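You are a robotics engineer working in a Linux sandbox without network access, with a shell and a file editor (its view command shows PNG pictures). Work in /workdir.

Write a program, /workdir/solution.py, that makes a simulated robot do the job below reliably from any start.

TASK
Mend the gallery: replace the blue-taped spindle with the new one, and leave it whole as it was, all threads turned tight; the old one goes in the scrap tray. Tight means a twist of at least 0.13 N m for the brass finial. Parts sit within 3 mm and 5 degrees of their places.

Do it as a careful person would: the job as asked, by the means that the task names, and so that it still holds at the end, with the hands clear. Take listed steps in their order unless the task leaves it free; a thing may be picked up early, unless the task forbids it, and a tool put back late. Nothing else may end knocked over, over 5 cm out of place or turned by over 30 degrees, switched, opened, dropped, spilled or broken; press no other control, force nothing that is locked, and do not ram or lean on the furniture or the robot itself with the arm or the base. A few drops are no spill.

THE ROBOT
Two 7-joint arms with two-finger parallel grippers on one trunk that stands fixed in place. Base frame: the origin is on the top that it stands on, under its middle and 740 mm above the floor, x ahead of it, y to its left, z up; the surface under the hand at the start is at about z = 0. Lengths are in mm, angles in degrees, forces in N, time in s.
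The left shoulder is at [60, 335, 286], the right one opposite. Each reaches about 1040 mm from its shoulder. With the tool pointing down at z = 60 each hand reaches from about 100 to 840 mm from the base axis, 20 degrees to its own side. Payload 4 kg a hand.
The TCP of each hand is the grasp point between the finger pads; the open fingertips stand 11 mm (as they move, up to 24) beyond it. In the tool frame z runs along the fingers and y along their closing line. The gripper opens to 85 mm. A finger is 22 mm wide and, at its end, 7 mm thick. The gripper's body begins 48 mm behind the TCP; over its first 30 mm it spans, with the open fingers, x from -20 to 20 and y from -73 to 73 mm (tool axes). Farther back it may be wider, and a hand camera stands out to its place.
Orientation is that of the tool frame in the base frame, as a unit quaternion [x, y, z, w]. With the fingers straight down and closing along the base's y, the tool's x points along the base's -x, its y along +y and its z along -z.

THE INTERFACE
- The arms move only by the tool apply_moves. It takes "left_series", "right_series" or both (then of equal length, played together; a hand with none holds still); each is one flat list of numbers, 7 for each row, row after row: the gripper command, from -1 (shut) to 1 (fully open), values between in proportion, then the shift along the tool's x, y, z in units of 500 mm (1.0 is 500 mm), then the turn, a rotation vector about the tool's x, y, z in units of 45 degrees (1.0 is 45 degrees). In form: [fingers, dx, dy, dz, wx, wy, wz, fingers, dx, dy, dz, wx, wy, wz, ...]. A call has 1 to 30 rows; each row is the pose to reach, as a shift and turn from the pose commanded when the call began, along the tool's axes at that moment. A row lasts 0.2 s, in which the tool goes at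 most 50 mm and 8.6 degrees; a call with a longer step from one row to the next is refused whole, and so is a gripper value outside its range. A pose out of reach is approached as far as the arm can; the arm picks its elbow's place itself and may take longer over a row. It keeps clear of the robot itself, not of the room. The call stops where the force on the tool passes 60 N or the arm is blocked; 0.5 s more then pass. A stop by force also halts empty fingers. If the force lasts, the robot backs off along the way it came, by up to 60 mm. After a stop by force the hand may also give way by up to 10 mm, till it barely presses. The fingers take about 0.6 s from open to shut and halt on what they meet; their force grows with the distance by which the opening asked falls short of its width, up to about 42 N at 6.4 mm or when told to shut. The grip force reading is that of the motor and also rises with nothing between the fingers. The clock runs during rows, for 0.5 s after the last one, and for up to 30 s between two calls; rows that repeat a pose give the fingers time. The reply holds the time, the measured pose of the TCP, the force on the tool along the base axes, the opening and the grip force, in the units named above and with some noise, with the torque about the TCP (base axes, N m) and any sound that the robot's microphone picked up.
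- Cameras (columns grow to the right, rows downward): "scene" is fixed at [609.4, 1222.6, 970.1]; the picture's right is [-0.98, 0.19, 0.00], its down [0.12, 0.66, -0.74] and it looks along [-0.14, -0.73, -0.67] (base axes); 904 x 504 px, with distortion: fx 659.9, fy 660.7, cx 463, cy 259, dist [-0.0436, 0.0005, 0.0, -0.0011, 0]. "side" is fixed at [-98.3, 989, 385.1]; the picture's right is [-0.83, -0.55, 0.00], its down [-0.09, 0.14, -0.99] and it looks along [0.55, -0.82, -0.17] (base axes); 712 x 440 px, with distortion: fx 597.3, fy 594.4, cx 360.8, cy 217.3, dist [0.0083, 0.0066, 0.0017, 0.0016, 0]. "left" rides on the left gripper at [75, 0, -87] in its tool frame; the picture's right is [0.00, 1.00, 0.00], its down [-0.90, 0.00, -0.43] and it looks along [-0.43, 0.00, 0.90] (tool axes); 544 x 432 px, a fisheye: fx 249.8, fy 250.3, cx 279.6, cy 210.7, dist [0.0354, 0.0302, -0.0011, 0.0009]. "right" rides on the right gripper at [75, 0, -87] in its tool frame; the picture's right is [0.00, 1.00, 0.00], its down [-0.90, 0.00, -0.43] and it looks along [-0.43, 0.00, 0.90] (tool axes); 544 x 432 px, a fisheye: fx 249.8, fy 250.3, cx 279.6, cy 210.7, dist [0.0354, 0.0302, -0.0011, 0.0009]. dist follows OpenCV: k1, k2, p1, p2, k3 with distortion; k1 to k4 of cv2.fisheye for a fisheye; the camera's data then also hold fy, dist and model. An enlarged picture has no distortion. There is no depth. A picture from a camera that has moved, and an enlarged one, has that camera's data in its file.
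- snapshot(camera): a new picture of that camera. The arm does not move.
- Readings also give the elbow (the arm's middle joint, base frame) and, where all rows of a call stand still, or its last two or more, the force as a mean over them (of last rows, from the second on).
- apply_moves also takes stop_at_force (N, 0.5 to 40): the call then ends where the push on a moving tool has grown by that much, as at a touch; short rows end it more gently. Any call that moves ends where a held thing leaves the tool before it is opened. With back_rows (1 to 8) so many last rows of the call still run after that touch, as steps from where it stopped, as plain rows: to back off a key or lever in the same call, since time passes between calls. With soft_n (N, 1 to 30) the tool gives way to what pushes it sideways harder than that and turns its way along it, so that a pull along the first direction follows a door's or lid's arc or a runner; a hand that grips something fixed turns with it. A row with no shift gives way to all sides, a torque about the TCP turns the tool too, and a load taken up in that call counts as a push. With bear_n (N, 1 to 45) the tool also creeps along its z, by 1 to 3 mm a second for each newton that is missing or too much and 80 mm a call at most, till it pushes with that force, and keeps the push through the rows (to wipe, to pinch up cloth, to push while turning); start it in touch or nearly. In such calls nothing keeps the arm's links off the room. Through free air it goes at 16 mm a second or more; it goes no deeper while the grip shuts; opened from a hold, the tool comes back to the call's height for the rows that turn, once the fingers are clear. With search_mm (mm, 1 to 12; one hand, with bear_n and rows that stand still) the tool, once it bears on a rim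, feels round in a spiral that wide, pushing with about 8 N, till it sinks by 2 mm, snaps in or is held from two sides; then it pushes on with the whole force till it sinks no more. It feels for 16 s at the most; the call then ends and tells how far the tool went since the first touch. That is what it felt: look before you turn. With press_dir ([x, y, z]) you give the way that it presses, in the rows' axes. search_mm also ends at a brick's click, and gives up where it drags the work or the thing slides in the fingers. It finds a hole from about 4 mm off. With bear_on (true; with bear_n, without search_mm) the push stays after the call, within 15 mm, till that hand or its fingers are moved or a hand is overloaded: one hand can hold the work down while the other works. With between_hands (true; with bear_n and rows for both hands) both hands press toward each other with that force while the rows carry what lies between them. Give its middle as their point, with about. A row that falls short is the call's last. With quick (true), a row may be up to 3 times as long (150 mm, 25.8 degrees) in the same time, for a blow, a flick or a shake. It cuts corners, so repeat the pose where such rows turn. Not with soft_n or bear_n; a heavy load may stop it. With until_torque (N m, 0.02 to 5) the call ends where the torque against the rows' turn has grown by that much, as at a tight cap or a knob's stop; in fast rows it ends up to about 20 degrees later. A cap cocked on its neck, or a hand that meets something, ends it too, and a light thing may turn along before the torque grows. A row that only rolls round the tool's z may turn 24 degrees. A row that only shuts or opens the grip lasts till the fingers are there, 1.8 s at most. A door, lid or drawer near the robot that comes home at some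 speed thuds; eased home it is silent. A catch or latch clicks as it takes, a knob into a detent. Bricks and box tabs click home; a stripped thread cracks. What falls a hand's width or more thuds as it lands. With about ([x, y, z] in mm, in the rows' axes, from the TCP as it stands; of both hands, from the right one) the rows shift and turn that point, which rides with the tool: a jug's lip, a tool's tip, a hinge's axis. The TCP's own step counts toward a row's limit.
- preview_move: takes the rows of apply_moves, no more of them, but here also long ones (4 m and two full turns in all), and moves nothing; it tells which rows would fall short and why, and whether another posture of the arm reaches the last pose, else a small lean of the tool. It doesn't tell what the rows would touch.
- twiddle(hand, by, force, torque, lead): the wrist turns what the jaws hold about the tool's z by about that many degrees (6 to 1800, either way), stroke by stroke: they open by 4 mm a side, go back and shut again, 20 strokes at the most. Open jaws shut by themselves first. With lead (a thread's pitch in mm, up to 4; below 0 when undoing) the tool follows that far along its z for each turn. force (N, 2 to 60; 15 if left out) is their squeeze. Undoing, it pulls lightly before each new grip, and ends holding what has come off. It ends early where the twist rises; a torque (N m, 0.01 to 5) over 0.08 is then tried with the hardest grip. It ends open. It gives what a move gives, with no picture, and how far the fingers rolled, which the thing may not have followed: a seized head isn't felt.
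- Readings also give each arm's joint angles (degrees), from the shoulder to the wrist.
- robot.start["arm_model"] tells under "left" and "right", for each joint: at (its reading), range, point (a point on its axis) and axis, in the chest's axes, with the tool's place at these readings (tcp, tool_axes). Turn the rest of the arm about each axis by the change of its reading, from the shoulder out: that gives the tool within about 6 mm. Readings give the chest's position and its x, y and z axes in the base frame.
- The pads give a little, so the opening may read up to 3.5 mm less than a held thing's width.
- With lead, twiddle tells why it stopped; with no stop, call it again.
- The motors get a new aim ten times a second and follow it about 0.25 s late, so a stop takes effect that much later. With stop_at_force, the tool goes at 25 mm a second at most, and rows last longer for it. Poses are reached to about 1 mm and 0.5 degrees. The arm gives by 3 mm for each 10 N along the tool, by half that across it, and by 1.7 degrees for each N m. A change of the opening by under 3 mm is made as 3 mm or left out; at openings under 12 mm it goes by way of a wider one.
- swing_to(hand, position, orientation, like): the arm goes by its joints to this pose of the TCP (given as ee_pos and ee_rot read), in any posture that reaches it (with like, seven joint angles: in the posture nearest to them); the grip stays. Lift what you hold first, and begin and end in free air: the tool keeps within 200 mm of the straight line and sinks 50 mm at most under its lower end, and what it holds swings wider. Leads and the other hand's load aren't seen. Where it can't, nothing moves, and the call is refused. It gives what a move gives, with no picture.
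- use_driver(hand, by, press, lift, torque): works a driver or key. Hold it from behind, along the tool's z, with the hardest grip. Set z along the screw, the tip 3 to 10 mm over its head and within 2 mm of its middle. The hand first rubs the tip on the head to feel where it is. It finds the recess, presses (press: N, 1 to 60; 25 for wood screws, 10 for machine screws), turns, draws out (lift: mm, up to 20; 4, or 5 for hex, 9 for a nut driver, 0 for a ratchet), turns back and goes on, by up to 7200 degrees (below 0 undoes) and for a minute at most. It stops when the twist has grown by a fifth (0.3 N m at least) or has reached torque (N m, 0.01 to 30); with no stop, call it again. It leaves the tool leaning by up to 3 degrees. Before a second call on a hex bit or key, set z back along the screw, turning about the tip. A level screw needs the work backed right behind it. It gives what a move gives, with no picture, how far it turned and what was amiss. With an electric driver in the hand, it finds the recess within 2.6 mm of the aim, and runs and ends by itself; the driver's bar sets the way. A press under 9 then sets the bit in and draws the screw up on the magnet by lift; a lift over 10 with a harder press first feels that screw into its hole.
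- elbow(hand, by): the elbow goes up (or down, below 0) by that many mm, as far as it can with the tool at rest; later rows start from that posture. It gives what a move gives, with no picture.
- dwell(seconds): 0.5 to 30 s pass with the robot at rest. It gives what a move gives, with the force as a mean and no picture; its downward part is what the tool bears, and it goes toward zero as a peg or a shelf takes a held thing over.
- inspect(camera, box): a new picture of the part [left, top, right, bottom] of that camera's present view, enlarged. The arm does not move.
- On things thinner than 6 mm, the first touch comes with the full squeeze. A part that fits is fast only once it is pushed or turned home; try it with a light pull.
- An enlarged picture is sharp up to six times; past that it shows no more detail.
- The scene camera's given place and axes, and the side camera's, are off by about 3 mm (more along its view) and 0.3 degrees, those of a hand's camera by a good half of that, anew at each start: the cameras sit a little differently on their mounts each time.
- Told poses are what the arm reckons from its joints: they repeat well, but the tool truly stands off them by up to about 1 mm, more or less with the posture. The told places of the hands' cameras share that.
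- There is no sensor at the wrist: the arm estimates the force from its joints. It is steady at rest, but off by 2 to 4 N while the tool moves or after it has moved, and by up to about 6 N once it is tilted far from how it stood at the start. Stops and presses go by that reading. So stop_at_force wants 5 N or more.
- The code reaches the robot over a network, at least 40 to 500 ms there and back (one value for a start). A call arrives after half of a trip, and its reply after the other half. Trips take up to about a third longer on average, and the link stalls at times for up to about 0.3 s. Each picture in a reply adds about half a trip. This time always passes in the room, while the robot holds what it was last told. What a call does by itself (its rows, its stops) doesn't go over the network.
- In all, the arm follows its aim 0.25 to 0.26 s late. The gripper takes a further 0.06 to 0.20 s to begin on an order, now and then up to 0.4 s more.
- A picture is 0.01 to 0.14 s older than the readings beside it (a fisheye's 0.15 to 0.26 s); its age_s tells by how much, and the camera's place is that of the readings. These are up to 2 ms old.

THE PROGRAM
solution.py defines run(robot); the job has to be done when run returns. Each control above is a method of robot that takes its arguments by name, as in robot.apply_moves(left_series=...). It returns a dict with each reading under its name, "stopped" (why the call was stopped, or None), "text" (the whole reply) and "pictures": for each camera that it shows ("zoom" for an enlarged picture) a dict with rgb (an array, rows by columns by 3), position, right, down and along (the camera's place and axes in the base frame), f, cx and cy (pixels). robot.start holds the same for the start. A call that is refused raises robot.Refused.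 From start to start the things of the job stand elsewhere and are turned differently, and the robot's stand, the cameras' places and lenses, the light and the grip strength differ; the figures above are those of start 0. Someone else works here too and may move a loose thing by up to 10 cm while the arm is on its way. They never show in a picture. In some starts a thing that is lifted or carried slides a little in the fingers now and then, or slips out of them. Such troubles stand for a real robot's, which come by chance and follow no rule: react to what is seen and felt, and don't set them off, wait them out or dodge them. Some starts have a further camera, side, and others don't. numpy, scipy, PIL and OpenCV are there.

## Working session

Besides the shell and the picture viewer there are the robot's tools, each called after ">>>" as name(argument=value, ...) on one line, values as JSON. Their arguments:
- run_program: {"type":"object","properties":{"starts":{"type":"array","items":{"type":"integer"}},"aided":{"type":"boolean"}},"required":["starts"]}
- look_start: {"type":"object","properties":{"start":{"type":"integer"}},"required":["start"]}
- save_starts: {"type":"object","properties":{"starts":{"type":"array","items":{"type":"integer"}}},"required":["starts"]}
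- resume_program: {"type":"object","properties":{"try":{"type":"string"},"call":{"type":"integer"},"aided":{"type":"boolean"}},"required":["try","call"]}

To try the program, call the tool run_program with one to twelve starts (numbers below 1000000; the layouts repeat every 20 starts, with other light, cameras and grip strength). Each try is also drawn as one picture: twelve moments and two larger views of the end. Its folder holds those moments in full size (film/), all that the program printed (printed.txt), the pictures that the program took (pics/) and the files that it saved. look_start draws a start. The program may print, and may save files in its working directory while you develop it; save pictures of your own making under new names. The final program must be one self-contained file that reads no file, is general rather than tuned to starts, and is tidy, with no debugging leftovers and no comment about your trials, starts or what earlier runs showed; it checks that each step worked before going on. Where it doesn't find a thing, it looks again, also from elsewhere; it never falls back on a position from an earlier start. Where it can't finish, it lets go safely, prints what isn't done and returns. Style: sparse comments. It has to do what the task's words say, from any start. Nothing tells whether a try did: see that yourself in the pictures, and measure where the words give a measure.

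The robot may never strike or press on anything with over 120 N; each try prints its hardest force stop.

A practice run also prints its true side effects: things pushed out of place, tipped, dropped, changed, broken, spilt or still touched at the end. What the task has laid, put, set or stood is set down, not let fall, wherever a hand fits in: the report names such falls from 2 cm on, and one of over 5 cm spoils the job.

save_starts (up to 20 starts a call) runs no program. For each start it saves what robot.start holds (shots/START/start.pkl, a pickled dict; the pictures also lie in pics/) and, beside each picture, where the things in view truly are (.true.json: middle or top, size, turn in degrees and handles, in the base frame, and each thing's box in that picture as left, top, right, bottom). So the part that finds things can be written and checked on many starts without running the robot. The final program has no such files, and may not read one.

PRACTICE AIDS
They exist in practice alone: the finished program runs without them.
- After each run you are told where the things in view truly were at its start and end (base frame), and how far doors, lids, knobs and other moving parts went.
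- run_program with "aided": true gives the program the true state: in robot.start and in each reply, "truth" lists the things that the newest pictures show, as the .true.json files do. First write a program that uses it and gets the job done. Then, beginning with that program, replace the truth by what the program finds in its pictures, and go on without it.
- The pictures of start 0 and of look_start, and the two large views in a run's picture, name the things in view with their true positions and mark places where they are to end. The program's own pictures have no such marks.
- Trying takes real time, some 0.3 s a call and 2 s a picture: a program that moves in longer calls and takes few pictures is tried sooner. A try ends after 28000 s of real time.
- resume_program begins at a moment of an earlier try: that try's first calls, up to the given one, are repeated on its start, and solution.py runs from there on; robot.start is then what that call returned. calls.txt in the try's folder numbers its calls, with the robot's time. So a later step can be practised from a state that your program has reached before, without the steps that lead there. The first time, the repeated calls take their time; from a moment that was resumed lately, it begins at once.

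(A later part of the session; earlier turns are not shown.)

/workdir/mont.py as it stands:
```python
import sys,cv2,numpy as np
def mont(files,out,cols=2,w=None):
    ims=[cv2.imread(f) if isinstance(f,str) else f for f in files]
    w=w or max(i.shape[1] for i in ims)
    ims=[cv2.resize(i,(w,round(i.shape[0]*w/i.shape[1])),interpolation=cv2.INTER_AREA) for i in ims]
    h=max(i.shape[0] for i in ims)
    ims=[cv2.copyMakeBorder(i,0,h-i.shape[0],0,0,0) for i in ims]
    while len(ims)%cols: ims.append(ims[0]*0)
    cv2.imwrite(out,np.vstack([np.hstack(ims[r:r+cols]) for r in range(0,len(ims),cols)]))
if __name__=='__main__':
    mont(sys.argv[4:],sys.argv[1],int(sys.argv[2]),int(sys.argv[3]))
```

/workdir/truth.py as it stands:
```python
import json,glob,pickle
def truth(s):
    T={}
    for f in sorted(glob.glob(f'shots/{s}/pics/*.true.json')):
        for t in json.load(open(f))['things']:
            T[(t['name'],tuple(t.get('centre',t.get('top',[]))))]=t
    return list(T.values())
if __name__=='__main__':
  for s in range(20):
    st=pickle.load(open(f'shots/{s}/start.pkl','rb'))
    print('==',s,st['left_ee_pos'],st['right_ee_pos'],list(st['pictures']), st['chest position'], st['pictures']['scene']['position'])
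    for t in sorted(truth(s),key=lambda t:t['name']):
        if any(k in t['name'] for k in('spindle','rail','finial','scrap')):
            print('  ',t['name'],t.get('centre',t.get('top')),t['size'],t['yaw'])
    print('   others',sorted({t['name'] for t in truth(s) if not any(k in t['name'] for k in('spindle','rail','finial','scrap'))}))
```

```bash
cd /workdir; python3 - <<'E'
from truth import truth
import numpy as np
for s in range(20):
    T=truth(s); g=np.array([t for t in T if t['name']=='top rail'][0]['centre'])
    d=[(np.array(t['centre'])-g)[:2].astype(int).tolist() for t in T if 'diamond' in t['name']]
    d=sorted(d,key=lambda a:-a[1])[:2]
    lf=[(np.array(t['centre'])-g)[:2].astype(int).tolist() for t in T if 'leaflet' in t['name']]
    sp=[(np.array(t['centre'])-g)[:2].astype(int).tolist() for t in T if t['name']=='spindle' and t['centre'][2]<70]
    ty=[(np.array(t['top'])-g)[:2].astype(int).tolist() for t in T if 'top' in t]
    print(s,g[:2],d,'leaf',lf,'new',sp,'tray',ty)
E
cat > lib1.py <<'E'
import math
import cv2
import numpy as np
from scipy.spatial.transform import Rotation as Rot
UP=np.array([0,0,1.])
def turn(axis,deg): return Rot.from_rotvec(np.asarray(axis,float)/np.linalg.norm(axis)*deg,degrees=True).as_matrix()
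def down(yaw): return turn(UP,yaw)@np.diag([1.,-1,-1])
def azimuth(v): return math.degrees(math.atan2(v[1],v[0]))
def wrap(a): return (a+180)%360-180
class Hand:
    def __init__(s,robot,side):
        s.robot,s.side=robot,side; s.last=robot.start; s.sync(); s.gap=s.width
    def read(s,k): return s.last[s.side+'_'+k]
    pos=property(lambda s:np.array(s.read('ee_pos'),float))
    rot=property(lambda s:Rot.from_quat(s.read('ee_rot')).as_matrix())
    width=property(lambda s:s.read('width'))
    force=property(lambda s:np.array(s.read('force'),float))
    def sync(s): s.p,s.R=s.pos,s.rot
    def show(s,tag=''):
        R=s.rot
        print(tag,'t',s.last['t'],s.read('ee_pos'),'yaw %.1f z'%azimuth(R[:,0]),np.round(np.degrees(R[:2,2]),1),'F',s.read('force'),'Mz',s.read('moment')[2],'w',s.width,s.read('grasp_force'),np.round(s.read('joint angles')).astype(int),s.last['stopped'] or '')
    def play(s,poses,**kw):
        for k in range(0,len(poses),30):
            part=poses[k:k+30]; rows=[]
            for gap,p,R in part:
                rows+=[np.clip(gap/42.5-1,-1,1),*(s.R.T@(p-s.p)/500),*(Rot.from_matrix(s.R.T@R).as_rotvec(degrees=True)/45)]
            s.last=s.robot.apply_moves(**{s.side+'_series':[float(v) for v in rows]},**kw)
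            s.gap,s.p,s.R=part[-1]
            if s.last['stopped'] or 'bear_n' in kw or 'soft_n' in kw:
                s.sync()
            if s.last['stopped']: break
        return s.last['stopped']
    def leg(s,p0,R0,p,R,gap,step=45):
        yaw0,yaw=[(azimuth(M[:,0])+165)%360-165 for M in (R0,R)]
        lean0,lean=[Rot.from_matrix(M@down(a).T).as_rotvec() for M,a in ((R0,yaw0),(R,yaw))]
        n=max(1,math.ceil(np.linalg.norm(p-p0)/step),math.ceil(math.hypot(yaw-yaw0,math.degrees(np.linalg.norm(lean-lean0)))/8.2))
        return [(gap,p0+(p-p0)*t,Rot.from_rotvec(lean0+(lean-lean0)*t).as_matrix()@down(yaw0+(yaw-yaw0)*t)) for t in np.arange(1,n+1)/n]
    def go(s,*points,R=None,gap=None,step=45,**kw):
        gap=s.gap if gap is None else gap; R=s.R if R is None else R
        poses=[];p0,R0=s.p,s.R
        for p in points or [s.p]:
            p=np.array(p,float); poses+=s.leg(p0,R0,p,R,gap,step); p0,R0=p,R
        return s.play(poses,**kw)
    def grip(s,gap): return s.play([(gap,s.p,s.R)])
    def rolls(s,R,deg,gap):
        n=math.ceil(abs(deg)/23.8)
        return [(gap,s.p,R@turn(UP,deg*i/n)) for i in range(1,n+1)]
    def roll(s,deg,gap=None,**kw):
        gap=s.gap if gap is None else gap
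        return s.play([(gap,s.p,s.R)]*(gap!=s.gap)+s.rolls(s.R,deg,gap),**kw)
def tr(robot,names=('finial',),cam='side'):
    r=robot.snapshot(camera=cam)
    for t in r['truth']:
        if any(n in t['name'] for n in names): print('   T',t['name'],t.get('centre'),t['yaw'],t.get('tilt'))
    return r
def extra(r):
    print('   X',[l for l in r['text'].split('\n') if not l.startswith(('left_','right_','chest','t:'))])
def zoom(robot,p,half=40,cam='side'):
    c=robot.start['pictures'].get(cam) if 'pictures' in robot.start else None
    if c is None: c=robot.snapshot(camera=cam)['pictures'][cam]
    d=np.array(p)-c['position']; z=d@c['along']; u=c['cx']+c['f']*(d@c['right'])/z; v=c['cy']+c['f']*(d@c['down'])/z; h=half*c['f']/z
    return robot.inspect(camera=cam,box=[int(u-h*1.3),int(v-h),int(u+h*1.3),int(v+h)])
E
cat > body.py <<'E'
def unscrew(H,xy,half,n):
    z=173
    H.go([*xy,230],R=down(-half),gap=35); H.go([*xy,z],step=20); H.show('at')
    for k in range(n):
        if k:
            H.roll(2*half,35); H.go([*xy,z+k*2*half/360])
        H.roll(-2*half,21); H.show('stroke')
    H.go(H.p+[0,0,20],step=5); H.show('up'); tr(H.robot)
def park(H,xy):
    H.go([*H.p[:2],215]); H.go([*xy,215],R=down(-90)); H.go([*xy,48]); H.show('above')
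    H.go([*xy,30],step=3,stop_at_force=5); H.show('touch'); extra(H.last)
    H.grip(36); H.go([*xy,215]); tr(H.robot,cam='left')
def run(robot):
    H=Hand(robot,'left')
    G=np.array([350.,390])
    unscrew(H,G+[112,0],135,9); park(H,G+[20,-100])
    unscrew(H,G+[-112,0],110,11); park(H,G+[-50,-100])
    H.go([*G,215],R=down(0),gap=45); robot.snapshot(camera='left')
    H.go([*G,143],step=20); H.grip(0); H.show('rail'); robot.snapshot(camera='left')
    H.go([*G,153],step=3); H.show('lift');  tr(robot,('spindle','rail','base'))
    H.go([*G,190],step=5); H.show('lift');  tr(robot,('spindle','rail','base'))
    robot.snapshot(camera='left'); zoom(robot,[*G,110],100)
E
cat lib1.py body.py > solution.py
```

```text
0 [350. 390.] [[120, -265], [-70, -265]] leaf [[289, -380]] new [[172, -88]] tray [[318, 0]]
1 [350. 290.] [[-70, -265], [120, -265]] leaf [] new [[133, -76]] tray [[316, 5]]
2 [300. 440.] [[120, -265], [25, -312]] leaf [[289, -380]] new [[99, -87]] tray [[319, -60]]
3 [350. 290.] [[-70, -265], [120, -265]] leaf [[289, -380]] new [[216, -31]] tray [[337, -28]]
4 [350. 290.] [[-70, -265], [120, -265]] leaf [[289, -380]] new [[202, -20]] tray [[313, -65]]
5 [300. 290.] [[120, -265], [-70, -265]] leaf [[289, -380]] new [[211, -64]] tray [[321, -24]]
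6 [350. 290.] [[120, -265], [-70, -265]] leaf [[289, -380]] new [[193, 63]] tray [[314, -41]]
7 [300. 390.] [[120, -265], [-70, -265]] leaf [[289, -380]] new [[138, -85]] tray [[327, -16]]
8 [300. 290.] [[120, -265], [-70, -265]] leaf [[289, -380]] new [[204, 44]] tray [[316, -63]]
9 [300. 340.] [[120, -265], [-70, -265]] leaf [[289, -380]] new [[101, -87]] tray [[326, -28]]
10 [350. 290.] [[-70, -265], [120, -265]] leaf [[289, -380]] new [[175, -73]] tray [[333, -13]]
11 [350. 290.] [[120, -265], [-70, -265]] leaf [[289, -380]] new [[213, 41]] tray [[319, -19]]
12 [350. 290.] [[-70, -265], [120, -265]] leaf [[289, -380]] new [[200, 46]] tray [[308, -45]]
13 [300. 340.] [[120, -265], [-70, -265]] leaf [[289, -380]] new [[213, 8]] tray [[330, -2]]
14 [300. 290.] [[120, -265], [-70, -265]] leaf [[289, -380]] new [[196, 65]] tray [[319, -52]]
15 [350. 290.] [[-70, -265], [120, -265]] leaf [] new [[147, -84]] tray [[321, -8]]
16 [350. 290.] [[-70, -265], [120, -265]] leaf [[289, -380]] new [[198, -26]] tray [[324, -7]]
17 [350. 290.] [[120, -265], [-70, -265]] leaf [[289, -380]] new [[115, -83]] tray [[312, -43]]
18 [350. 290.] [[120, -265], [-70, -265]] leaf [[289, -380]] new [[215, -14]] tray [[333, -66]]
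19 [350. 290.] [[-70, -265], [120, -265]] leaf [] new [[132, -74]] tray [[328, -39]]
```

>>> run_program(starts=[0], aided=true)

```text
start 0: the program ran to its end; ended at 251 s after 90 calls; force stops 0; side effects: gallery rail is still touched; picture: runs/007_start0/film.png
truly, at the start (base frame, mm): spindle middle [416.0, 390.0, 76.0], turned -180.0 degrees; spindle middle [372.0, 390.0, 76.0], turned -180.0 degrees; spindle middle [522.0, 302.0, 67.0], turned 144.0 degrees; spindle middle [284.0, 390.0, 76.0], turned -180.0 degrees; top rail middle [350.0, 390.0, 128.0], turned 180.0 degrees; brass finial middle [462.0, 390.0, 155.0], turned -180.0 degrees; brass finial middle [238.0, 390.0, 155.0], turned -180.0 degrees; blue-taped spindle middle [328.0, 390.0, 76.0], turned -180.0 degrees; scrap tray top [668.0, 390.0, 4.0], turned -179.0 degrees; broad diamond middle [375.0, 78.0, 10.0], turned -86.0 degrees; broad diamond middle [470.0, 30.0, 10.0], turned -99.0 degrees; broad diamond middle [280.0, 30.0, 10.0], turned -82.0 degrees; broad diamond middle [470.0, 125.0, 10.0], turned -83.0 degrees; parquetry leaflet middle [639.0, 10.0, 133.0], turned -90.0 degrees; broad diamond middle [280.0, 125.0, 10.0], turned -96.0 degrees; ten-sided frame middle [335.0, -150.0, 12.0], turned -90.0 degrees
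truly, at the end (base frame, mm): spindle middle [416.0, 390.0, 76.0], turned 180.0 degrees; spindle middle [372.0, 390.0, 76.0], turned 180.0 degrees; spindle middle [522.0, 302.0, 67.0], turned 144.0 degrees; spindle middle [284.0, 389.0, 76.0], turned -180.0 degrees; top rail middle [349.0, 391.0, 175.0], turned -180.0 degrees; brass finial middle [370.0, 289.0, 20.0], turned -136.0 degrees; brass finial middle [299.0, 290.0, 20.0], turned -120.0 degrees; blue-taped spindle middle [328.0, 390.0, 76.0], turned -180.0 degrees; scrap tray top [668.0, 390.0, 4.0], turned -179.0 degrees; gallery base middle [350.0, 390.0, 77.0], turned -180.0 degrees; spindle block middle [522.0, 302.0, 11.0], turned 144.0 degrees; broad diamond middle [280.0, 125.0, 10.0], turned -96.0 degrees; broad diamond middle [375.0, 78.0, 10.0], turned -86.0 degrees; broad diamond middle [470.0, 30.0, 10.0], turned -99.0 degrees; broad diamond middle [280.0, 30.0, 10.0], turned -82.0 degrees; broad diamond middle [470.0, 125.0, 10.0], turned -83.0 degrees
8.6, 389.4, 178.4] yaw 110.4 z [ 0.  -0.2] F [-1.0, -0.9, 0.6] Mz -0.01 w 25.7 23.7 [-132  -49  -57  138  -40   78  -14] 
stroke t 210.7 [238.5, 389.7, 179.6] yaw 110.6 z [-0.1 -0.2] F [-0.6, -1.2, 3.0] Mz -0.02 w 25.7 23.8 [-131  -48  -58  138  -40   77  -16] 
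stroke t 220.2 [238.5, 389.0, 178.8] yaw 110.2 z [-0.3 -0.1] F [-0.3, -1.3, 0.6] Mz -0.01 w 25.7 23.6 [-131  -49  -57  138  -40   78  -14] 
up t 221.9 [238.3, 388.9, 199.5] yaw 110.0 z [-0.3  0. ] F [-0.5, -0.9, -1.9] Mz -0.31 w 25.7 23.7 [-129  -48  -54  135  -37   81  -16] 
   T brass finial [370.0, 289.0, 20.0] -136.0 0
   T brass finial [239.0, 389.0, 182.0] 80.0 0
above t 232.0 [299.8, 289.4, 48.1] yaw -90.2 z [-0.1  0.1] F [0.3, -2.4, -0.7] Mz -0.21 w 25.7 24.2 [-14  30 -31 142  52  19  27] 
touch t 233.9 [299.5, 289.2, 37.7] yaw -90.2 z [-0.1  0.1] F [-0.8, 0.2, 0.7] Mz -0.02 w 25.7 23.5 [-10  31 -26 143  56  16  23] stopped in row 5 (left hand): the force on the tool changed by as much as was asked; the commanded pose now lies on the row's line, as far along as the tool got
   X ["left joints allow a turn about the tool's z of: [180.0, -330.0]", "stopped in row 5 (left hand): the force on the tool changed by as much as was asked; the commanded pose now lies on the row's line, as far along as the tool got"]
   T brass finial [370.0, 289.0, 20.0] -136.0 0
   T brass finial [299.0, 290.0, 20.0] -120.0 0
rail t 244.5 [350.0, 390.6, 142.7] yaw 0.2 z [-0.1 -0.2] F [0.0, 0.1, 0.8] Mz -0.06 w 30.0 41.4 [-49  19 -45 126  20  42 -10] 
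lift t 246.7 [350.1, 390.4, 153.0] yaw 0.2 z [-0.1 -0.2] F [-0.9, -1.1, -1.8] Mz -0.3 w 30.0 41.8 [-50  18 -46 125  18  44  -9] 
   T spindle [416.0, 390.0, 76.0] 180.0 0
   T spindle [372.0, 390.0, 76.0] 180.0 0
   T spindle [522.0, 302.0, 67.0] 144.0 0
   T spindle [284.0, 389.0, 76.0] -180.0 0
   T top rail [350.0, 390.0, 139.0] -180.0 1
   T blue-taped spindle [328.0, 390.0, 76.0] -180.0 0
   T gallery base [350.0, 390.0, 77.0] -180.0 0
   T spindle block [522.0, 302.0, 11.0] 144.0 0
lift t 249.7 [349.5, 391.1, 189.8] yaw 0.3 z [-0.1 -0.2] F [0.0, -1.4, -1.5] Mz -0.2 w 30.0 42.3 [-54  13 -49 121  12  51  -2] 
   T spindle [416.0, 390.0, 76.0] 180.0 0
   T spindle [372.0, 390.0, 76.0] 180.0 0
   T spindle [522.0, 302.0, 67.0] 144.0 0
   T spindle [284.0, 389.0, 76.0] -180.0 0
   T top rail [349.0, 391.0, 175.0] -180.0 1
   T blue-taped spindle [328.0, 390.0, 76.0] -180.0 0
   T gallery base [350.0, 390.0, 77.0] -180.0 0
   T spindle block [522.0, 302.0, 11.0] 144.0 0
```

```bash
cd /workdir; cat $(ls -d runs/* | tail -1)/printed.txt | head -42| cut -c1-200
```

```text
at t 10.8 [462.4, 389.5, 172.5] yaw -135.0 z [0.1 0.1] F [-0.4, -0.5, 0.3] Mz 0.0 w 35.6 0.0 [-24  24 -21 105  10  53 133] 
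stroke t 16.0 [462.2, 389.8, 173.4] yaw 135.3 z [0.2 0.2] F [-1.2, -1.2, 1.6] Mz 0.0 w 25.7 23.4 [ 42  54  94 108 -55  83 -70] 
stroke t 26.3 [462.4, 389.4, 174.6] yaw 135.2 z [0.3 0. ] F [-2.4, -1.3, 3.3] Mz -0.06 w 25.7 23.5 [ 42  50  90 108 -52  78 -73] 
stroke t 36.8 [462.4, 389.1, 175.8] yaw 135.2 z [0.3 0. ] F [-3.7, -0.9, 2.5] Mz 0.0 w 25.7 23.7 [ 42  50  90 108 -52  79 -74] 
stroke t 47.8 [462.5, 390.0, 175.7] yaw 135.0 z [ 0.2 -0.1] F [-1.4, -0.1, -0.2] Mz -0.1 w 25.7 23.5 [ 42  52  92 107 -53  81 -71] 
stroke t 58.3 [462.4, 389.5, 176.9] yaw 135.1 z [0.1 0.1] F [-3.4, -0.3, 4.7] Mz 0.01 w 25.7 22.8 [ 42  51  91 107 -52  80 -73] 
stroke t 68.9 [462.7, 389.6, 177.3] yaw 135.1 z [0.3 0. ] F [-1.8, -2.5, 2.1] Mz -0.06 w 25.7 23.1 [ 42  50  90 107 -51  78 -74] 
stroke t 79.6 [462.7, 389.6, 178.5] yaw 135.1 z [0.3 0. ] F [-2.9, 0.1, 1.9] Mz -0.05 w 25.7 23.7 [ 42  52  92 107 -53  81 -72] 
stroke t 90.3 [462.1, 389.4, 179.2] yaw 135.3 z [ 0.1 -0. ] F [-1.2, -2.0, 3.0] Mz -0.16 w 25.7 23.4 [ 42  49  89 107 -51  78 -74] 
stroke t 100.9 [462.7, 390.4, 179.6] yaw 135.1 z [ 0.1 -0. ] F [-1.9, -0.2, 0.4] Mz -0.04 w 25.7 22.9 [ 42  52  92 107 -52  81 -72] 
up t 102.6 [462.3, 390.3, 199.2] yaw 135.1 z [ 0.1 -0.1] F [-0.3, -0.7, -2.0] Mz -0.1 w 25.7 23.7 [ 42  50  93 105 -50  83 -74] 
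   T brass finial [462.0, 391.0, 181.0] 89.0 0
   T brass finial [238.0, 389.0, 155.0] -180.0 0
above t 112.3 [370.7, 290.3, 48.7] yaw -90.2 z [ 0.2 -0. ] F [-0.7, 0.0, 0.5] Mz -0.06 w 25.7 23.5 [ 30  31  30 132 -38  25 122] 
touch t 114.2 [370.3, 290.2, 38.7] yaw -90.2 z [ 0.2 -0. ] F [0.2, -1.7, 2.1] Mz -0.05 w 25.7 22.9 [ 28  33  27 132 -39  23 123] stopped in row 5 (left hand): the force on the tool changed by as much 
   X ["left joints allow a turn about the tool's z of: [160.0, -170.0]", "stopped in row 5 (left hand): the force on the tool changed by as much as was asked; the commanded pose now lies on the row's 
   T brass finial [370.0, 289.0, 20.0] -136.0 0
   T brass finial [238.0, 389.0, 155.0] -180.0 0
at t 120.9 [238.1, 389.3, 173.4] yaw -109.8 z [-0.1 -0.1] F [0.2, -1.3, 1.5] Mz 0.0 w 36.5 0.1 [ 51 -13  60 141  16  47 107] 
stroke t 125.6 [238.0, 389.7, 173.6] yaw 110.5 z [-0.1 -0.2] F [-1.9, -0.3, 1.8] Mz -0.15 w 25.7 23.4 [-98 -11 -66 138 -14  48 -68] 
stroke t 135.8 [238.3, 389.2, 174.2] yaw 110.4 z [0.1 0.2] F [-1.1, -0.6, 1.0] Mz -0.09 w 25.7 23.0 [-130  -48  -58  138  -41   76  -16] 
stroke t 145.2 [238.3, 389.4, 174.7] yaw 110.1 z [0.1 0.1] F [-1.3, -1.2, 1.9] Mz -0.02 w 25.7 23.6 [-133  -51  -57  138  -41   79  -12] 
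stroke t 154.3 [238.6, 389.1, 175.1] yaw 110.4 z [ 0.1 -0.1] F [-1.6, -0.7, 1.9] Mz -0.13 w 25.7 23.4 [-131  -48  -58  138  -40   76  -15] 
stroke t 163.5 [238.3, 389.3, 175.7] yaw 110.2 z [0. 0.] F [0.3, -0.1, 0.7] Mz -0.05 w 25.7 22.3 [-133  -51  -57  138  -41   79  -12] 
stroke t 172.8 [238.0, 389.4, 176.5] yaw 110.1 z [0. 0.] F [-1.0, -0.1, 0.5] Mz 0.01 w 25.7 23.4 [-132  -49  -57  138  -41   78  -13] 
stroke t 182.1 [238.4, 389.3, 177.8] yaw 110.4 z [-0.1 -0.2] F [-0.4, -1.7, 4.9] Mz -0.13 w 25.7 23.1 [-133  -51  -56  138  -41   80  -12] 
stroke t 191.9 [238.3, 389.0, 177.7] yaw 110.4 z [0. 0.] F [0.4, 0.3, -0.2] Mz 0.07 w 25.7 22.8 [-131  -48  -58  138  -40   77  -15] 
stroke t 201.3 [238.6, 389.4, 178.4] yaw 110.4 z [ 0.  -0.2] F [-1.0, -0.9, 0.6] Mz -0.01 w 25.7 23.7 [-132  -49  -57  138  -40   78  -14] 
stroke t 210.7 [238.5, 389.7, 179.6] yaw 110.6 z [-0.1 -0.2] F [-0.6, -1.2, 3.0] Mz -0.02 w 25.7 23.8 [-131  -48  -58  138  -40   77  -16] 
stroke t 220.2 [238.5, 389.0, 178.8] yaw 110.2 z [-0.3 -0.1] F [-0.3, -1.3, 0.6] Mz -0.01 w 25.7 23.6 [-131  -49  -57  138  -40   78  -14] 
up t 221.9 [238.3, 388.9, 199.5] yaw 110.0 z [-0.3  0. ] F [-0.5, -0.9, -1.9] Mz -0.31 w 25.7 23.7 [-129  -48  -54  135  -37   81  -16] 
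   T brass finial [370.0, 289.0, 20.0] -136.0 0
   T brass finial [239.0, 389.0, 182.0] 80.0 0
above t 232.0 [299.8, 289.4, 48.1] yaw -90.2 z [-0.1  0.1] F [0.3, -2.4, -0.7] Mz -0.21 w 25.7 24.2 [-14  30 -31 142  52  19  27] 
touch t 233.9 [299.5, 289.2, 37.7] yaw -90.2 z [-0.1  0.1] F [-0.8, 0.2, 0.7] Mz -0.02 w 25.7 23.5 [-10  31 -26 143  56  16  23] stopped in row 5 (left hand): the force on the tool changed by as much 
   X ["left joints allow a turn about the tool's z of: [180.0, -330.0]", "stopped in row 5 (left hand): the force on the tool changed by as much as was asked; the commanded pose now lies on the row's 
   T brass finial [370.0, 289.0, 20.0] -136.0 0
   T brass finial [299.0, 290.0, 20.0] -120.0 0
rail t 244.5 [350.0, 390.6, 142.7] yaw 0.2 z [-0.1 -0.2] F [0.0, 0.1, 0.8] Mz -0.06 w 30.0 41.4 [-49  19 -45 126  20  42 -10] 
lift t 246.7 [350.1, 390.4, 153.0] yaw 0.2 z [-0.1 -0.2] F [-0.9, -1.1, -1.8] Mz -0.3 w 30.0 41.8 [-50  18 -46 125  18  44  -9] 
   T spindle [416.0, 390.0, 76.0] 180.0 0
   T spindle [372.0, 390.0, 76.0] 180.0 0
```

```bash
cd /workdir; python3 mont.py pics/m.png 2 620 $(ls runs/007_start0/pics/*zoom.png) $(ls runs/007_start0/pics/*left.png | tail -3)
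```

```text
(no output)
```

View /workdir/pics/m.png

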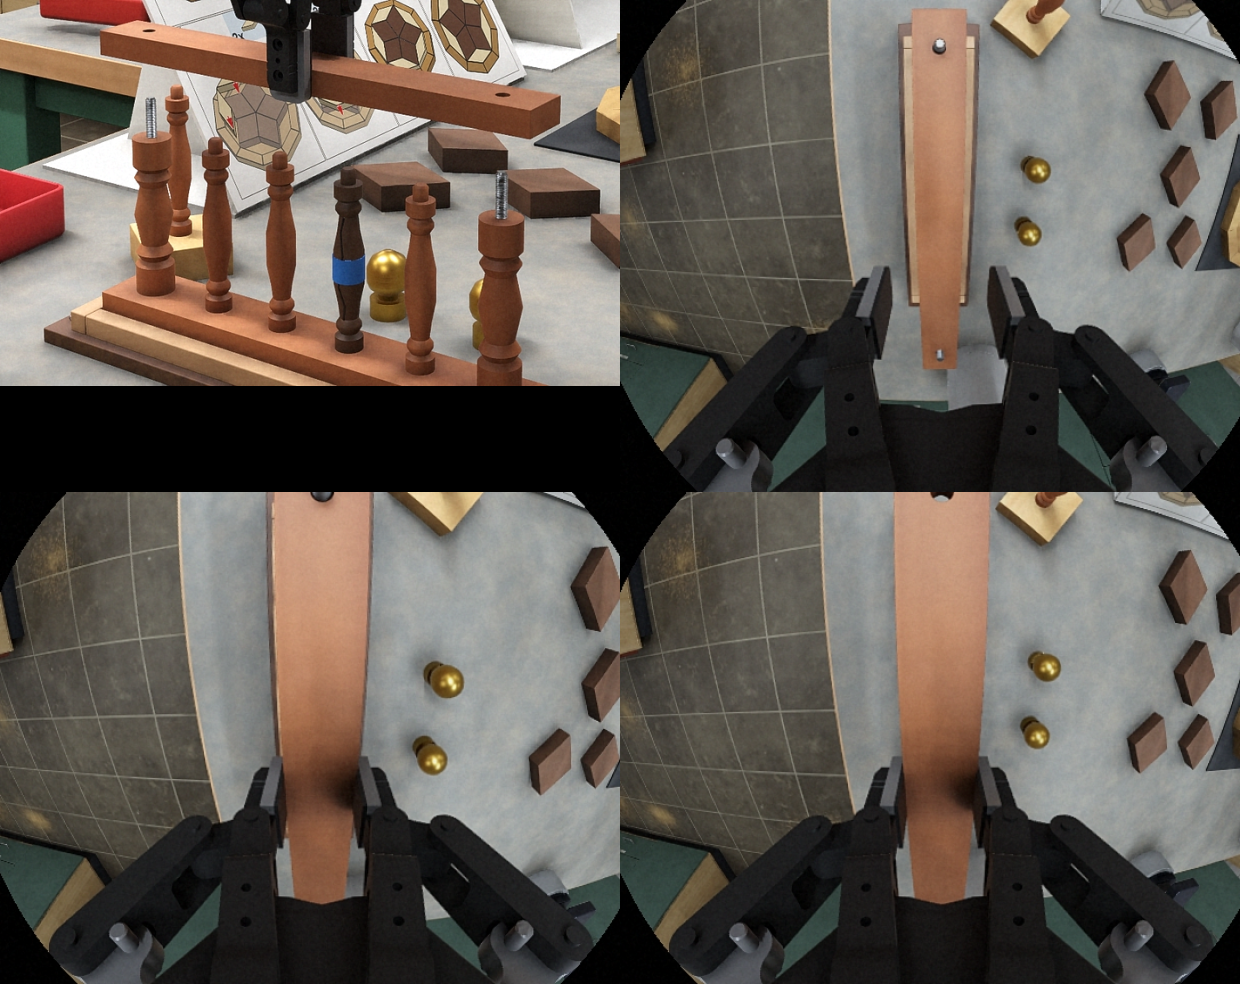

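```bash
cd /workdir; python3 - <<'E'
s=open('lib1.py').read()
s=s.replace('''        yaw0,yaw=[(azimuth(M[:,0])+165)%360-165 for M in (R0,R)]
''','''        yaw0,yaw=heading(R0),heading(R)
''').replace('''lean0,lean=[Rot.from_matrix(M@down(a).T).as_rotvec() for M,a in ((R0,yaw0),(R,yaw))]''','''lean0,lean=[Rot.from_matrix(down(a).T@M).as_rotvec() for M,a in ((R0,yaw0),(R,yaw))]''').replace('''Rot.from_rotvec(lean0+(lean-lean0)*t).as_matrix()@down(yaw0+(yaw-yaw0)*t))''','''down(yaw0+(yaw-yaw0)*t)@Rot.from_rotvec(lean0+(lean-lean0)*t).as_matrix())''').replace('''math.ceil(math.hypot(yaw-yaw0,math.degrees(np.linalg.norm(lean-lean0)))/8.2))''','''math.ceil((abs(yaw-yaw0)+math.degrees(np.linalg.norm(lean-lean0)))/8.4))''')
s=s.replace('''class Hand:''','''def pitched(yaw,lean): return down(yaw)@turn([0,1,0],-lean)
def heading(R):
    q=Rot.from_matrix(R@down(0).T).as_quat()
    return (math.degrees(2*math.atan2(q[2],q[3]))+165)%360-165
class Hand:''').replace("s.last['stopped'] or '')","(s.last['stopped'] or '')[:70])")
open('lib1.py','w').write(s)
exec(s)
R=pitched(90,55); print(R.round(2),heading(R))
E
cat > body.py <<'E'
def run(robot):
    H=Hand(robot,'left'); H.gap=0
    G=np.array([350.,390])
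    zoom(robot,[372,390,76],60)
    P=G+[0,-165]
    H.go([*P,190],[*P,32],R=down(0)); H.go([*P,15],step=3,stop_at_force=5); H.show('rail down')
    H.grip(42); H.go([*P,215]); tr(robot,('rail',),'left')
    b=np.array([328,390,114.]); R=pitched(90,55)
    H.go([*G,230],R=down(90),gap=28); robot.snapshot(camera='left')
    H.go(b-R[:,2]*60+[0,0,30],R=R); H.show('pre'); robot.snapshot(camera='left')
    H.go(b-R[:,2]*50,b-R[:,2]*12,step=15); H.show('at'); zoom(robot,b,70)
    H.grip(0); H.show('grip')
    H.go(H.p+[0,0,14],step=3); H.show('pull'); tr(robot,('blue',))
    H.go(H.p+[0,0,115]); H.show('up')
    R=pitched(-90,-35); t=np.array([668,390+24,19.])
    H.go([500,420,250],R=pitched(0,0)); H.go(t+[0,0,130],R=R); H.show('over'); tr(robot,('blue',),'left')
    H.go(t-R[:,2]*12+[0,0,12]); H.go(t-R[:,2]*12-[0,0,10],step=3,stop_at_force=5); H.show('tray'); zoom(robot,t,90); tr(robot,('blue',),'left')
    H.go(H.p+[0,0,1.5]); H.grip(28); H.go(H.p+[0,0,150]); tr(robot,('blue','tray'),'left')
    n=np.array([522,302.])
    H.go([*n,200],R=down(90),gap=30); robot.snapshot(camera='left')
    H.go([*n,113],step=25); H.grip(0); H.show('new'); zoom(robot,[*n,90],60)
    H.go([*n,127],step=3); H.go([*n,245]); tr(robot,('spindle',),'left')
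    H.go([328,390,245],[328,390,140]); H.show('above hole'); tr(robot,('spindle',),'left')
E
cat lib1.py body.py > solution.py
```

```text
[[ 0.    1.   -0.  ]
 [ 0.57 -0.   -0.82]
 [-0.82  0.   -0.57]] 90.0
```

>>> resume_program(try="007_start0", call=90, aided=true)

```text
start 0: the program ran to its end; ended at 311 s after 41 calls; force stops 0; side effects: gallery spindle is still touched; picture: runs/008_start0/film.png
truly, at the start (base frame, mm): spindle middle [416.0, 390.0, 76.0], turned -180.0 degrees; spindle middle [372.0, 390.0, 76.0], turned -180.0 degrees; spindle middle [522.0, 302.0, 67.0], turned 144.0 degrees; spindle middle [284.0, 390.0, 76.0], turned -180.0 degrees; top rail middle [350.0, 390.0, 128.0], turned 180.0 degrees; brass finial middle [462.0, 390.0, 155.0], turned -180.0 degrees; brass finial middle [238.0, 390.0, 155.0], turned -180.0 degrees; blue-taped spindle middle [328.0, 390.0, 76.0], turned -180.0 degrees; scrap tray top [668.0, 390.0, 4.0], turned -179.0 degrees; broad diamond middle [375.0, 78.0, 10.0], turned -86.0 degrees; broad diamond middle [470.0, 30.0, 10.0], turned -99.0 degrees; broad diamond middle [280.0, 30.0, 10.0], turned -82.0 degrees; broad diamond middle [470.0, 125.0, 10.0], turned -83.0 degrees; parquetry leaflet middle [639.0, 10.0, 133.0], turned -90.0 degrees; broad diamond middle [280.0, 125.0, 10.0], turned -96.0 degrees; ten-sided frame middle [335.0, -150.0, 12.0], turned -90.0 degrees
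truly, at the end (base frame, mm): spindle middle [416.0, 390.0, 76.0], turned 180.0 degrees; spindle middle [372.0, 390.0, 76.0], turned 180.0 degrees; spindle middle [328.0, 390.0, 94.0], turned 136.0 degrees; spindle middle [284.0, 389.0, 76.0], turned -180.0 degrees; top rail middle [350.0, 225.0, 7.0], turned -180.0 degrees; brass finial middle [370.0, 289.0, 20.0], turned -136.0 degrees; brass finial middle [299.0, 290.0, 20.0], turned -120.0 degrees; blue-taped spindle middle [669.0, 372.0, 12.0], turned 1.0 degrees; scrap tray top [668.0, 390.0, 4.0], turned -179.0 degrees; gallery base middle [350.0, 390.0, 77.0], turned -180.0 degrees; spindle block middle [522.0, 302.0, 11.0], turned 144.0 degrees; broad diamond middle [280.0, 125.0, 10.0], turned -96.0 degrees; broad diamond middle [470.0, 125.0, 10.0], turned -83.0 degrees; broad diamond middle [375.0, 78.0, 10.0], turned -86.0 degrees; broad diamond middle [470.0, 30.0, 10.0], turned -99.0 degrees; broad diamond middle [280.0, 30.0, 10.0], turned -82.0 degrees
rail down t 256.5 [350.1, 225.8, 23.7] yaw 0.2 z [-0.1 -0.1] F [-0.2, -1.1, 0.7] Mz 0.11 w 30.0 41.9 [  1  36 -25 132  45  20 -65] stopped in row 5 (left hand): the force on the tool changed by as much
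   T top rail [350.0, 225.0, 7.0] -180.0 0
pre t 265.9 [328.8, 437.9, 178.7] yaw 89.5 z [  0.4 -46.8] F [0.2, -2.3, 1.7] Mz -0.19 w 28.1 0.0 [-72  43 -29 104 -18  78 -36] 
at t 268.5 [328.5, 399.2, 121.7] yaw 89.4 z [  0.1 -46.8] F [0.6, -0.4, 1.7] Mz -0.12 w 28.1 0.1 [-69  48 -28 112 -19  66 -33] 
grip t 271.1 [328.4, 399.0, 121.4] yaw 89.4 z [  0.1 -46.8] F [0.4, -0.9, 0.6] Mz -0.18 w 14.9 42.1 [-69  48 -28 112 -19  65 -33] 
pull t 272.9 [328.5, 398.6, 135.5] yaw 89.5 z [  0.2 -46.8] F [0.3, -1.8, 1.0] Mz -0.09 w 14.9 42.0 [-69  46 -28 112 -19  67 -34] 
   T blue-taped spindle [328.0, 390.0, 90.0] -180.0 0
up t 274.9 [327.7, 398.1, 250.8] yaw 89.4 z [  0.1 -46.7] F [0.6, -1.3, 0.2] Mz -0.23 w 14.9 42.7 [-73  33 -33 107 -23  84 -40] 
over t 283.2 [668.7, 412.1, 150.7] yaw -90.2 z [  0.1 -32.8] F [0.3, -0.8, 1.0] Mz -0.12 w 14.9 41.6 [-42  74 -73  47  32  88  89] 
   T blue-taped spindle [669.0, 367.0, 141.0] 1.0 90
tray t 287.5 [669.0, 418.8, 30.2] yaw -90.1 z [  0.1 -32.7] F [-0.3, -1.9, 1.3] Mz -0.05 w 14.9 41.9 [-43  84 -70  50  36  78  93] stopped in row 7 (left hand): the force on the tool changed by as much
   T blue-taped spindle [670.0, 373.0, 21.0] 1.0 90
   T blue-taped spindle [669.0, 372.0, 12.0] 1.0 90
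   T scrap tray None -179.0 None
   T scrap tray [668.0, 390.0, 18.0] -179.0 0
new t 303.3 [521.7, 302.9, 112.8] yaw 89.7 z [-0.  -0.2] F [0.4, -1.0, 0.9] Mz -0.06 w 14.3 42.0 [  -6   35  -14   99   10   48 -102] 
   T spindle [416.0, 390.0, 76.0] 180.0 0
   T spindle [372.0, 390.0, 76.0] 180.0 0
   T spindle [522.0, 302.0, 199.0] 144.0 1
   T spindle [284.0, 389.0, 76.0] -180.0 0
   T blue-taped spindle [669.0, 372.0, 12.0] 1.0 90
   T spindle block [522.0, 302.0, 11.0] 144.0 0
above hole t 310.8 [327.0, 391.0, 139.1] yaw 89.7 z [0. 0.] F [1.0, -1.1, 0.9] Mz -0.04 w 14.0 41.7 [-24  12 -13 131   4  38 -81] 
   T spindle [416.0, 390.0, 76.0] 180.0 0
   T spindle [372.0, 390.0, 76.0] 180.0 0
   T spindle [328.0, 390.0, 94.0] 136.0 1
   T spindle [284.0, 389.0, 76.0] -180.0 0
   T blue-taped spindle [669.0, 372.0, 12.0] 1.0 90
   T spindle block [522.0, 302.0, 11.0] 144.0 0
```

```bash
cd /workdir; D=$(ls -d runs/* | tail -1); cat $D/printed.txt | head -8| cut -c1-200; ls $D/pics/*png
```

```text
rail down t 256.5 [350.1, 225.8, 23.7] yaw 0.2 z [-0.1 -0.1] F [-0.2, -1.1, 0.7] Mz 0.11 w 30.0 41.9 [  1  36 -25 132  45  20 -65] stopped in row 5 (left hand): the force on the tool changed by as muc
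   T top rail [350.0, 225.0, 7.0] -180.0 0
pre t 265.9 [328.8, 437.9, 178.7] yaw 89.5 z [  0.4 -46.8] F [0.2, -2.3, 1.7] Mz -0.19 w 28.1 0.0 [-72  43 -29 104 -18  78 -36] 
at t 268.5 [328.5, 399.2, 121.7] yaw 89.4 z [  0.1 -46.8] F [0.6, -0.4, 1.7] Mz -0.12 w 28.1 0.1 [-69  48 -28 112 -19  66 -33] 
grip t 271.1 [328.4, 399.0, 121.4] yaw 89.4 z [  0.1 -46.8] F [0.4, -0.9, 0.6] Mz -0.18 w 14.9 42.1 [-69  48 -28 112 -19  65 -33] 
pull t 272.9 [328.5, 398.6, 135.5] yaw 89.5 z [  0.2 -46.8] F [0.3, -1.8, 1.0] Mz -0.09 w 14.9 42.0 [-69  46 -28 112 -19  67 -34] 
   T blue-taped spindle [328.0, 390.0, 90.0] -180.0 0
up t 274.9 [327.7, 398.1, 250.8] yaw 89.4 z [  0.1 -46.7] F [0.6, -1.3, 0.2] Mz -0.23 w 14.9 42.7 [-73  33 -33 107 -23  84 -40] 
runs/008_start0/pics/120_zoom.png
runs/008_start0/pics/121_side.png
runs/008_start0/pics/122_zoom.png
runs/008_start0/pics/128_left.png
runs/008_start0/pics/130_left.png
runs/008_start0/pics/132_left.png
runs/008_start0/pics/134_side.png
runs/008_start0/pics/135_zoom.png
runs/008_start0/pics/139_side.png
runs/008_start0/pics/143_left.png
runs/008_start0/pics/147_side.png
runs/008_start0/pics/148_zoom.png
runs/008_start0/pics/149_left.png
runs/008_start0/pics/153_left.png
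runs/008_start0/pics/155_left.png
runs/008_start0/pics/159_side.png
runs/008_start0/pics/160_zoom.png
runs/008_start0/pics/163_left.png
runs/008_start0/pics/165_left.png
```

```bash
cd /workdir; cd runs/008_start0/pics; python3 ../../../mont.py ../../../pics/m.png 3 520 122_zoom.png 135_zoom.png 148_zoom.png 160_zoom.png 130_left.png 132_left.png 149_left.png 155_left.png 165_left.png
```

```text
(no output)
```

View /workdir/pics/m.png

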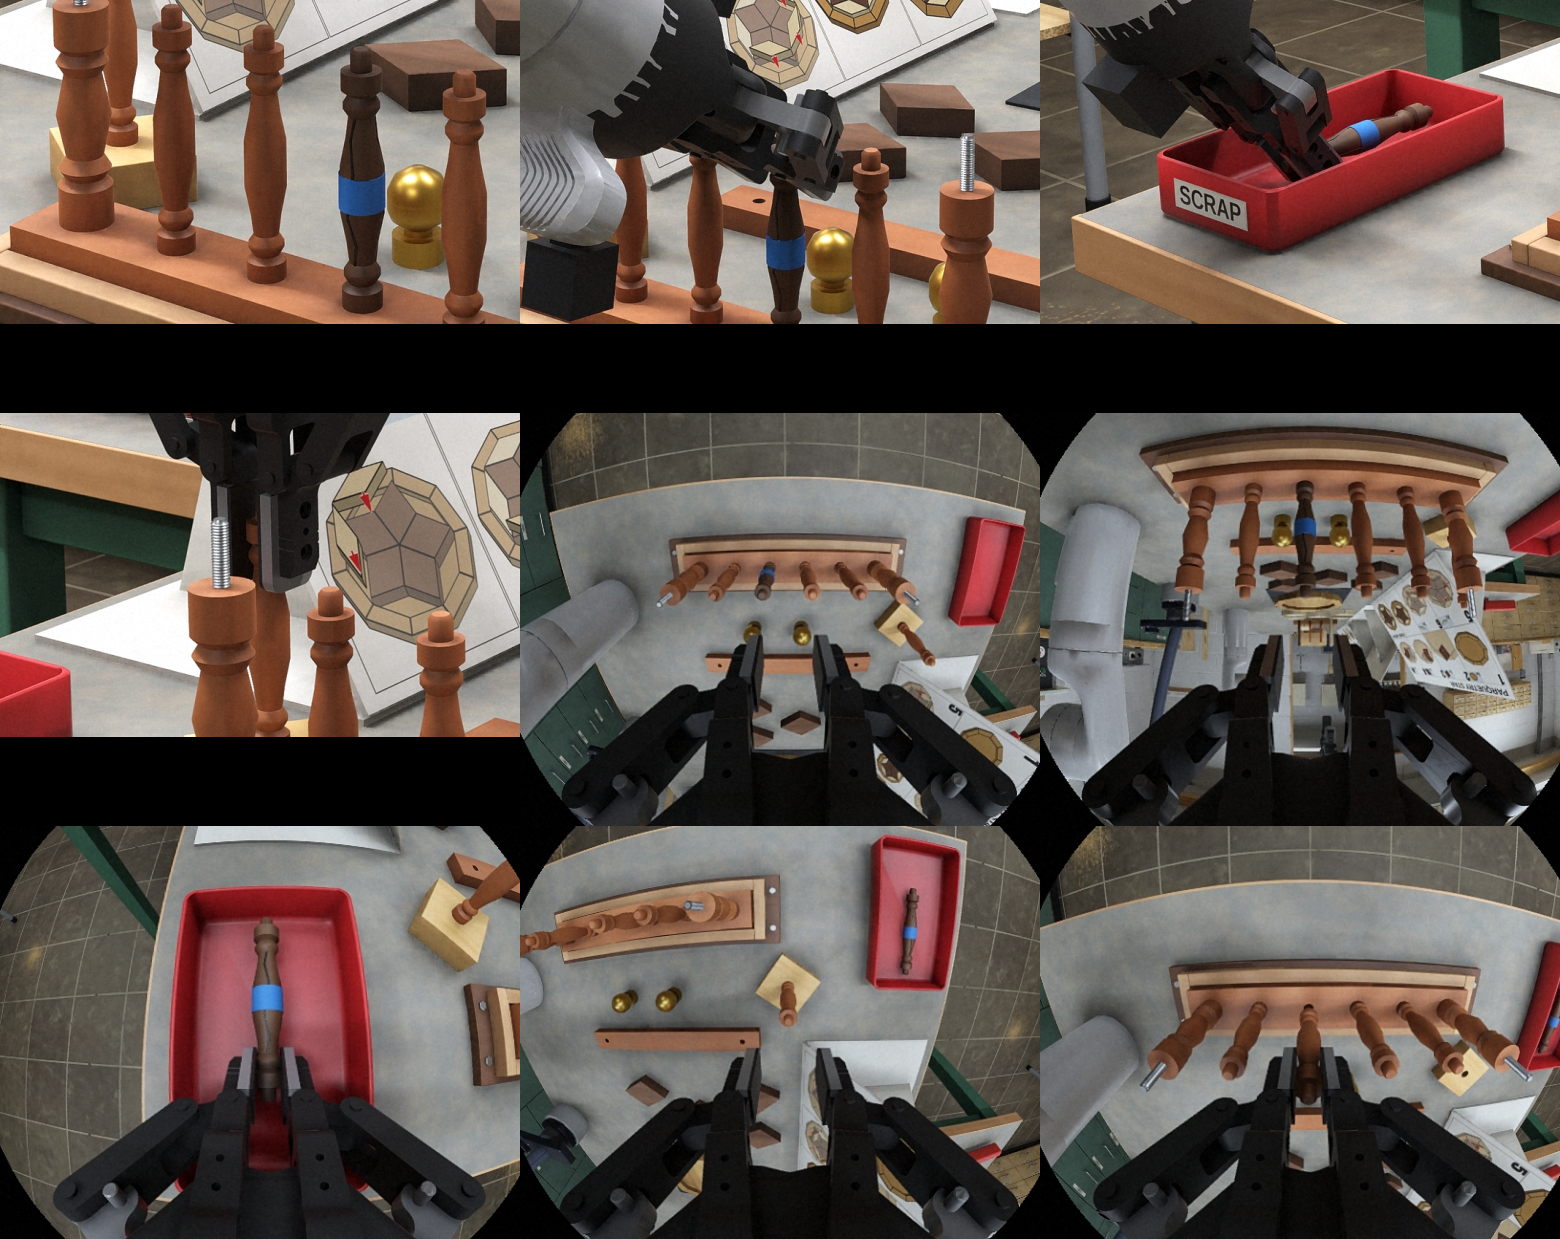

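```bash
cd /workdir; tail -3 runs/008_start0/calls.txt; cat > body.py <<'E'
def run(robot):
    H=Hand(robot,'left'); H.gap=0; H.R=down(90)
    G=np.array([350.,390])
    for off in ([3,0],[0,2],[1.2,0],[0,0]):
        q=np.array([328,390.])+off
        H.go([*H.p[:2],134],[*q,134]); H.go([*q,117],step=3,stop_at_force=8); H.show('ins %s'%off)
    tr(robot,('spindle',),'left')
    H.grip(28); H.go([328,390,215]); tr(robot,('spindle',),'left')
    P=G+[0,-165]
    H.go([*P,215],R=down(0),gap=44); robot.snapshot(camera='left'); H.go([*P,60],[*P,24],step=25); H.grip(0); H.show('rail')
    H.go([*P,190],[*G,190]); tr(robot,('rail',),'left')
    for off in ([3,0],[0,2],[1.2,0],[0,0]):
        q=G+off
        H.go([*H.p[:2],172],[*q,172]); H.go([*q,138],step=3,stop_at_force=8); H.show('rail %s'%off)
    tr(robot,('rail','spindle','base'))
    H.grip(44); H.go([*G,215]); tr(robot,('rail','base'),'left')
    f=np.array([370,289.])
    H.go([*f,215],R=down(-90),gap=40); H.go([*f,38]); H.grip(21); H.show('fin')
    H.go([*f,215]); H.go([462,390,215],[462,390,188],R=down(135)); tr(robot)
E
cat lib1.py body.py > solution.py
```

```text
129 308.0 s snapshot
130 310.8 s apply_moves
131 311.1 s snapshot
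```

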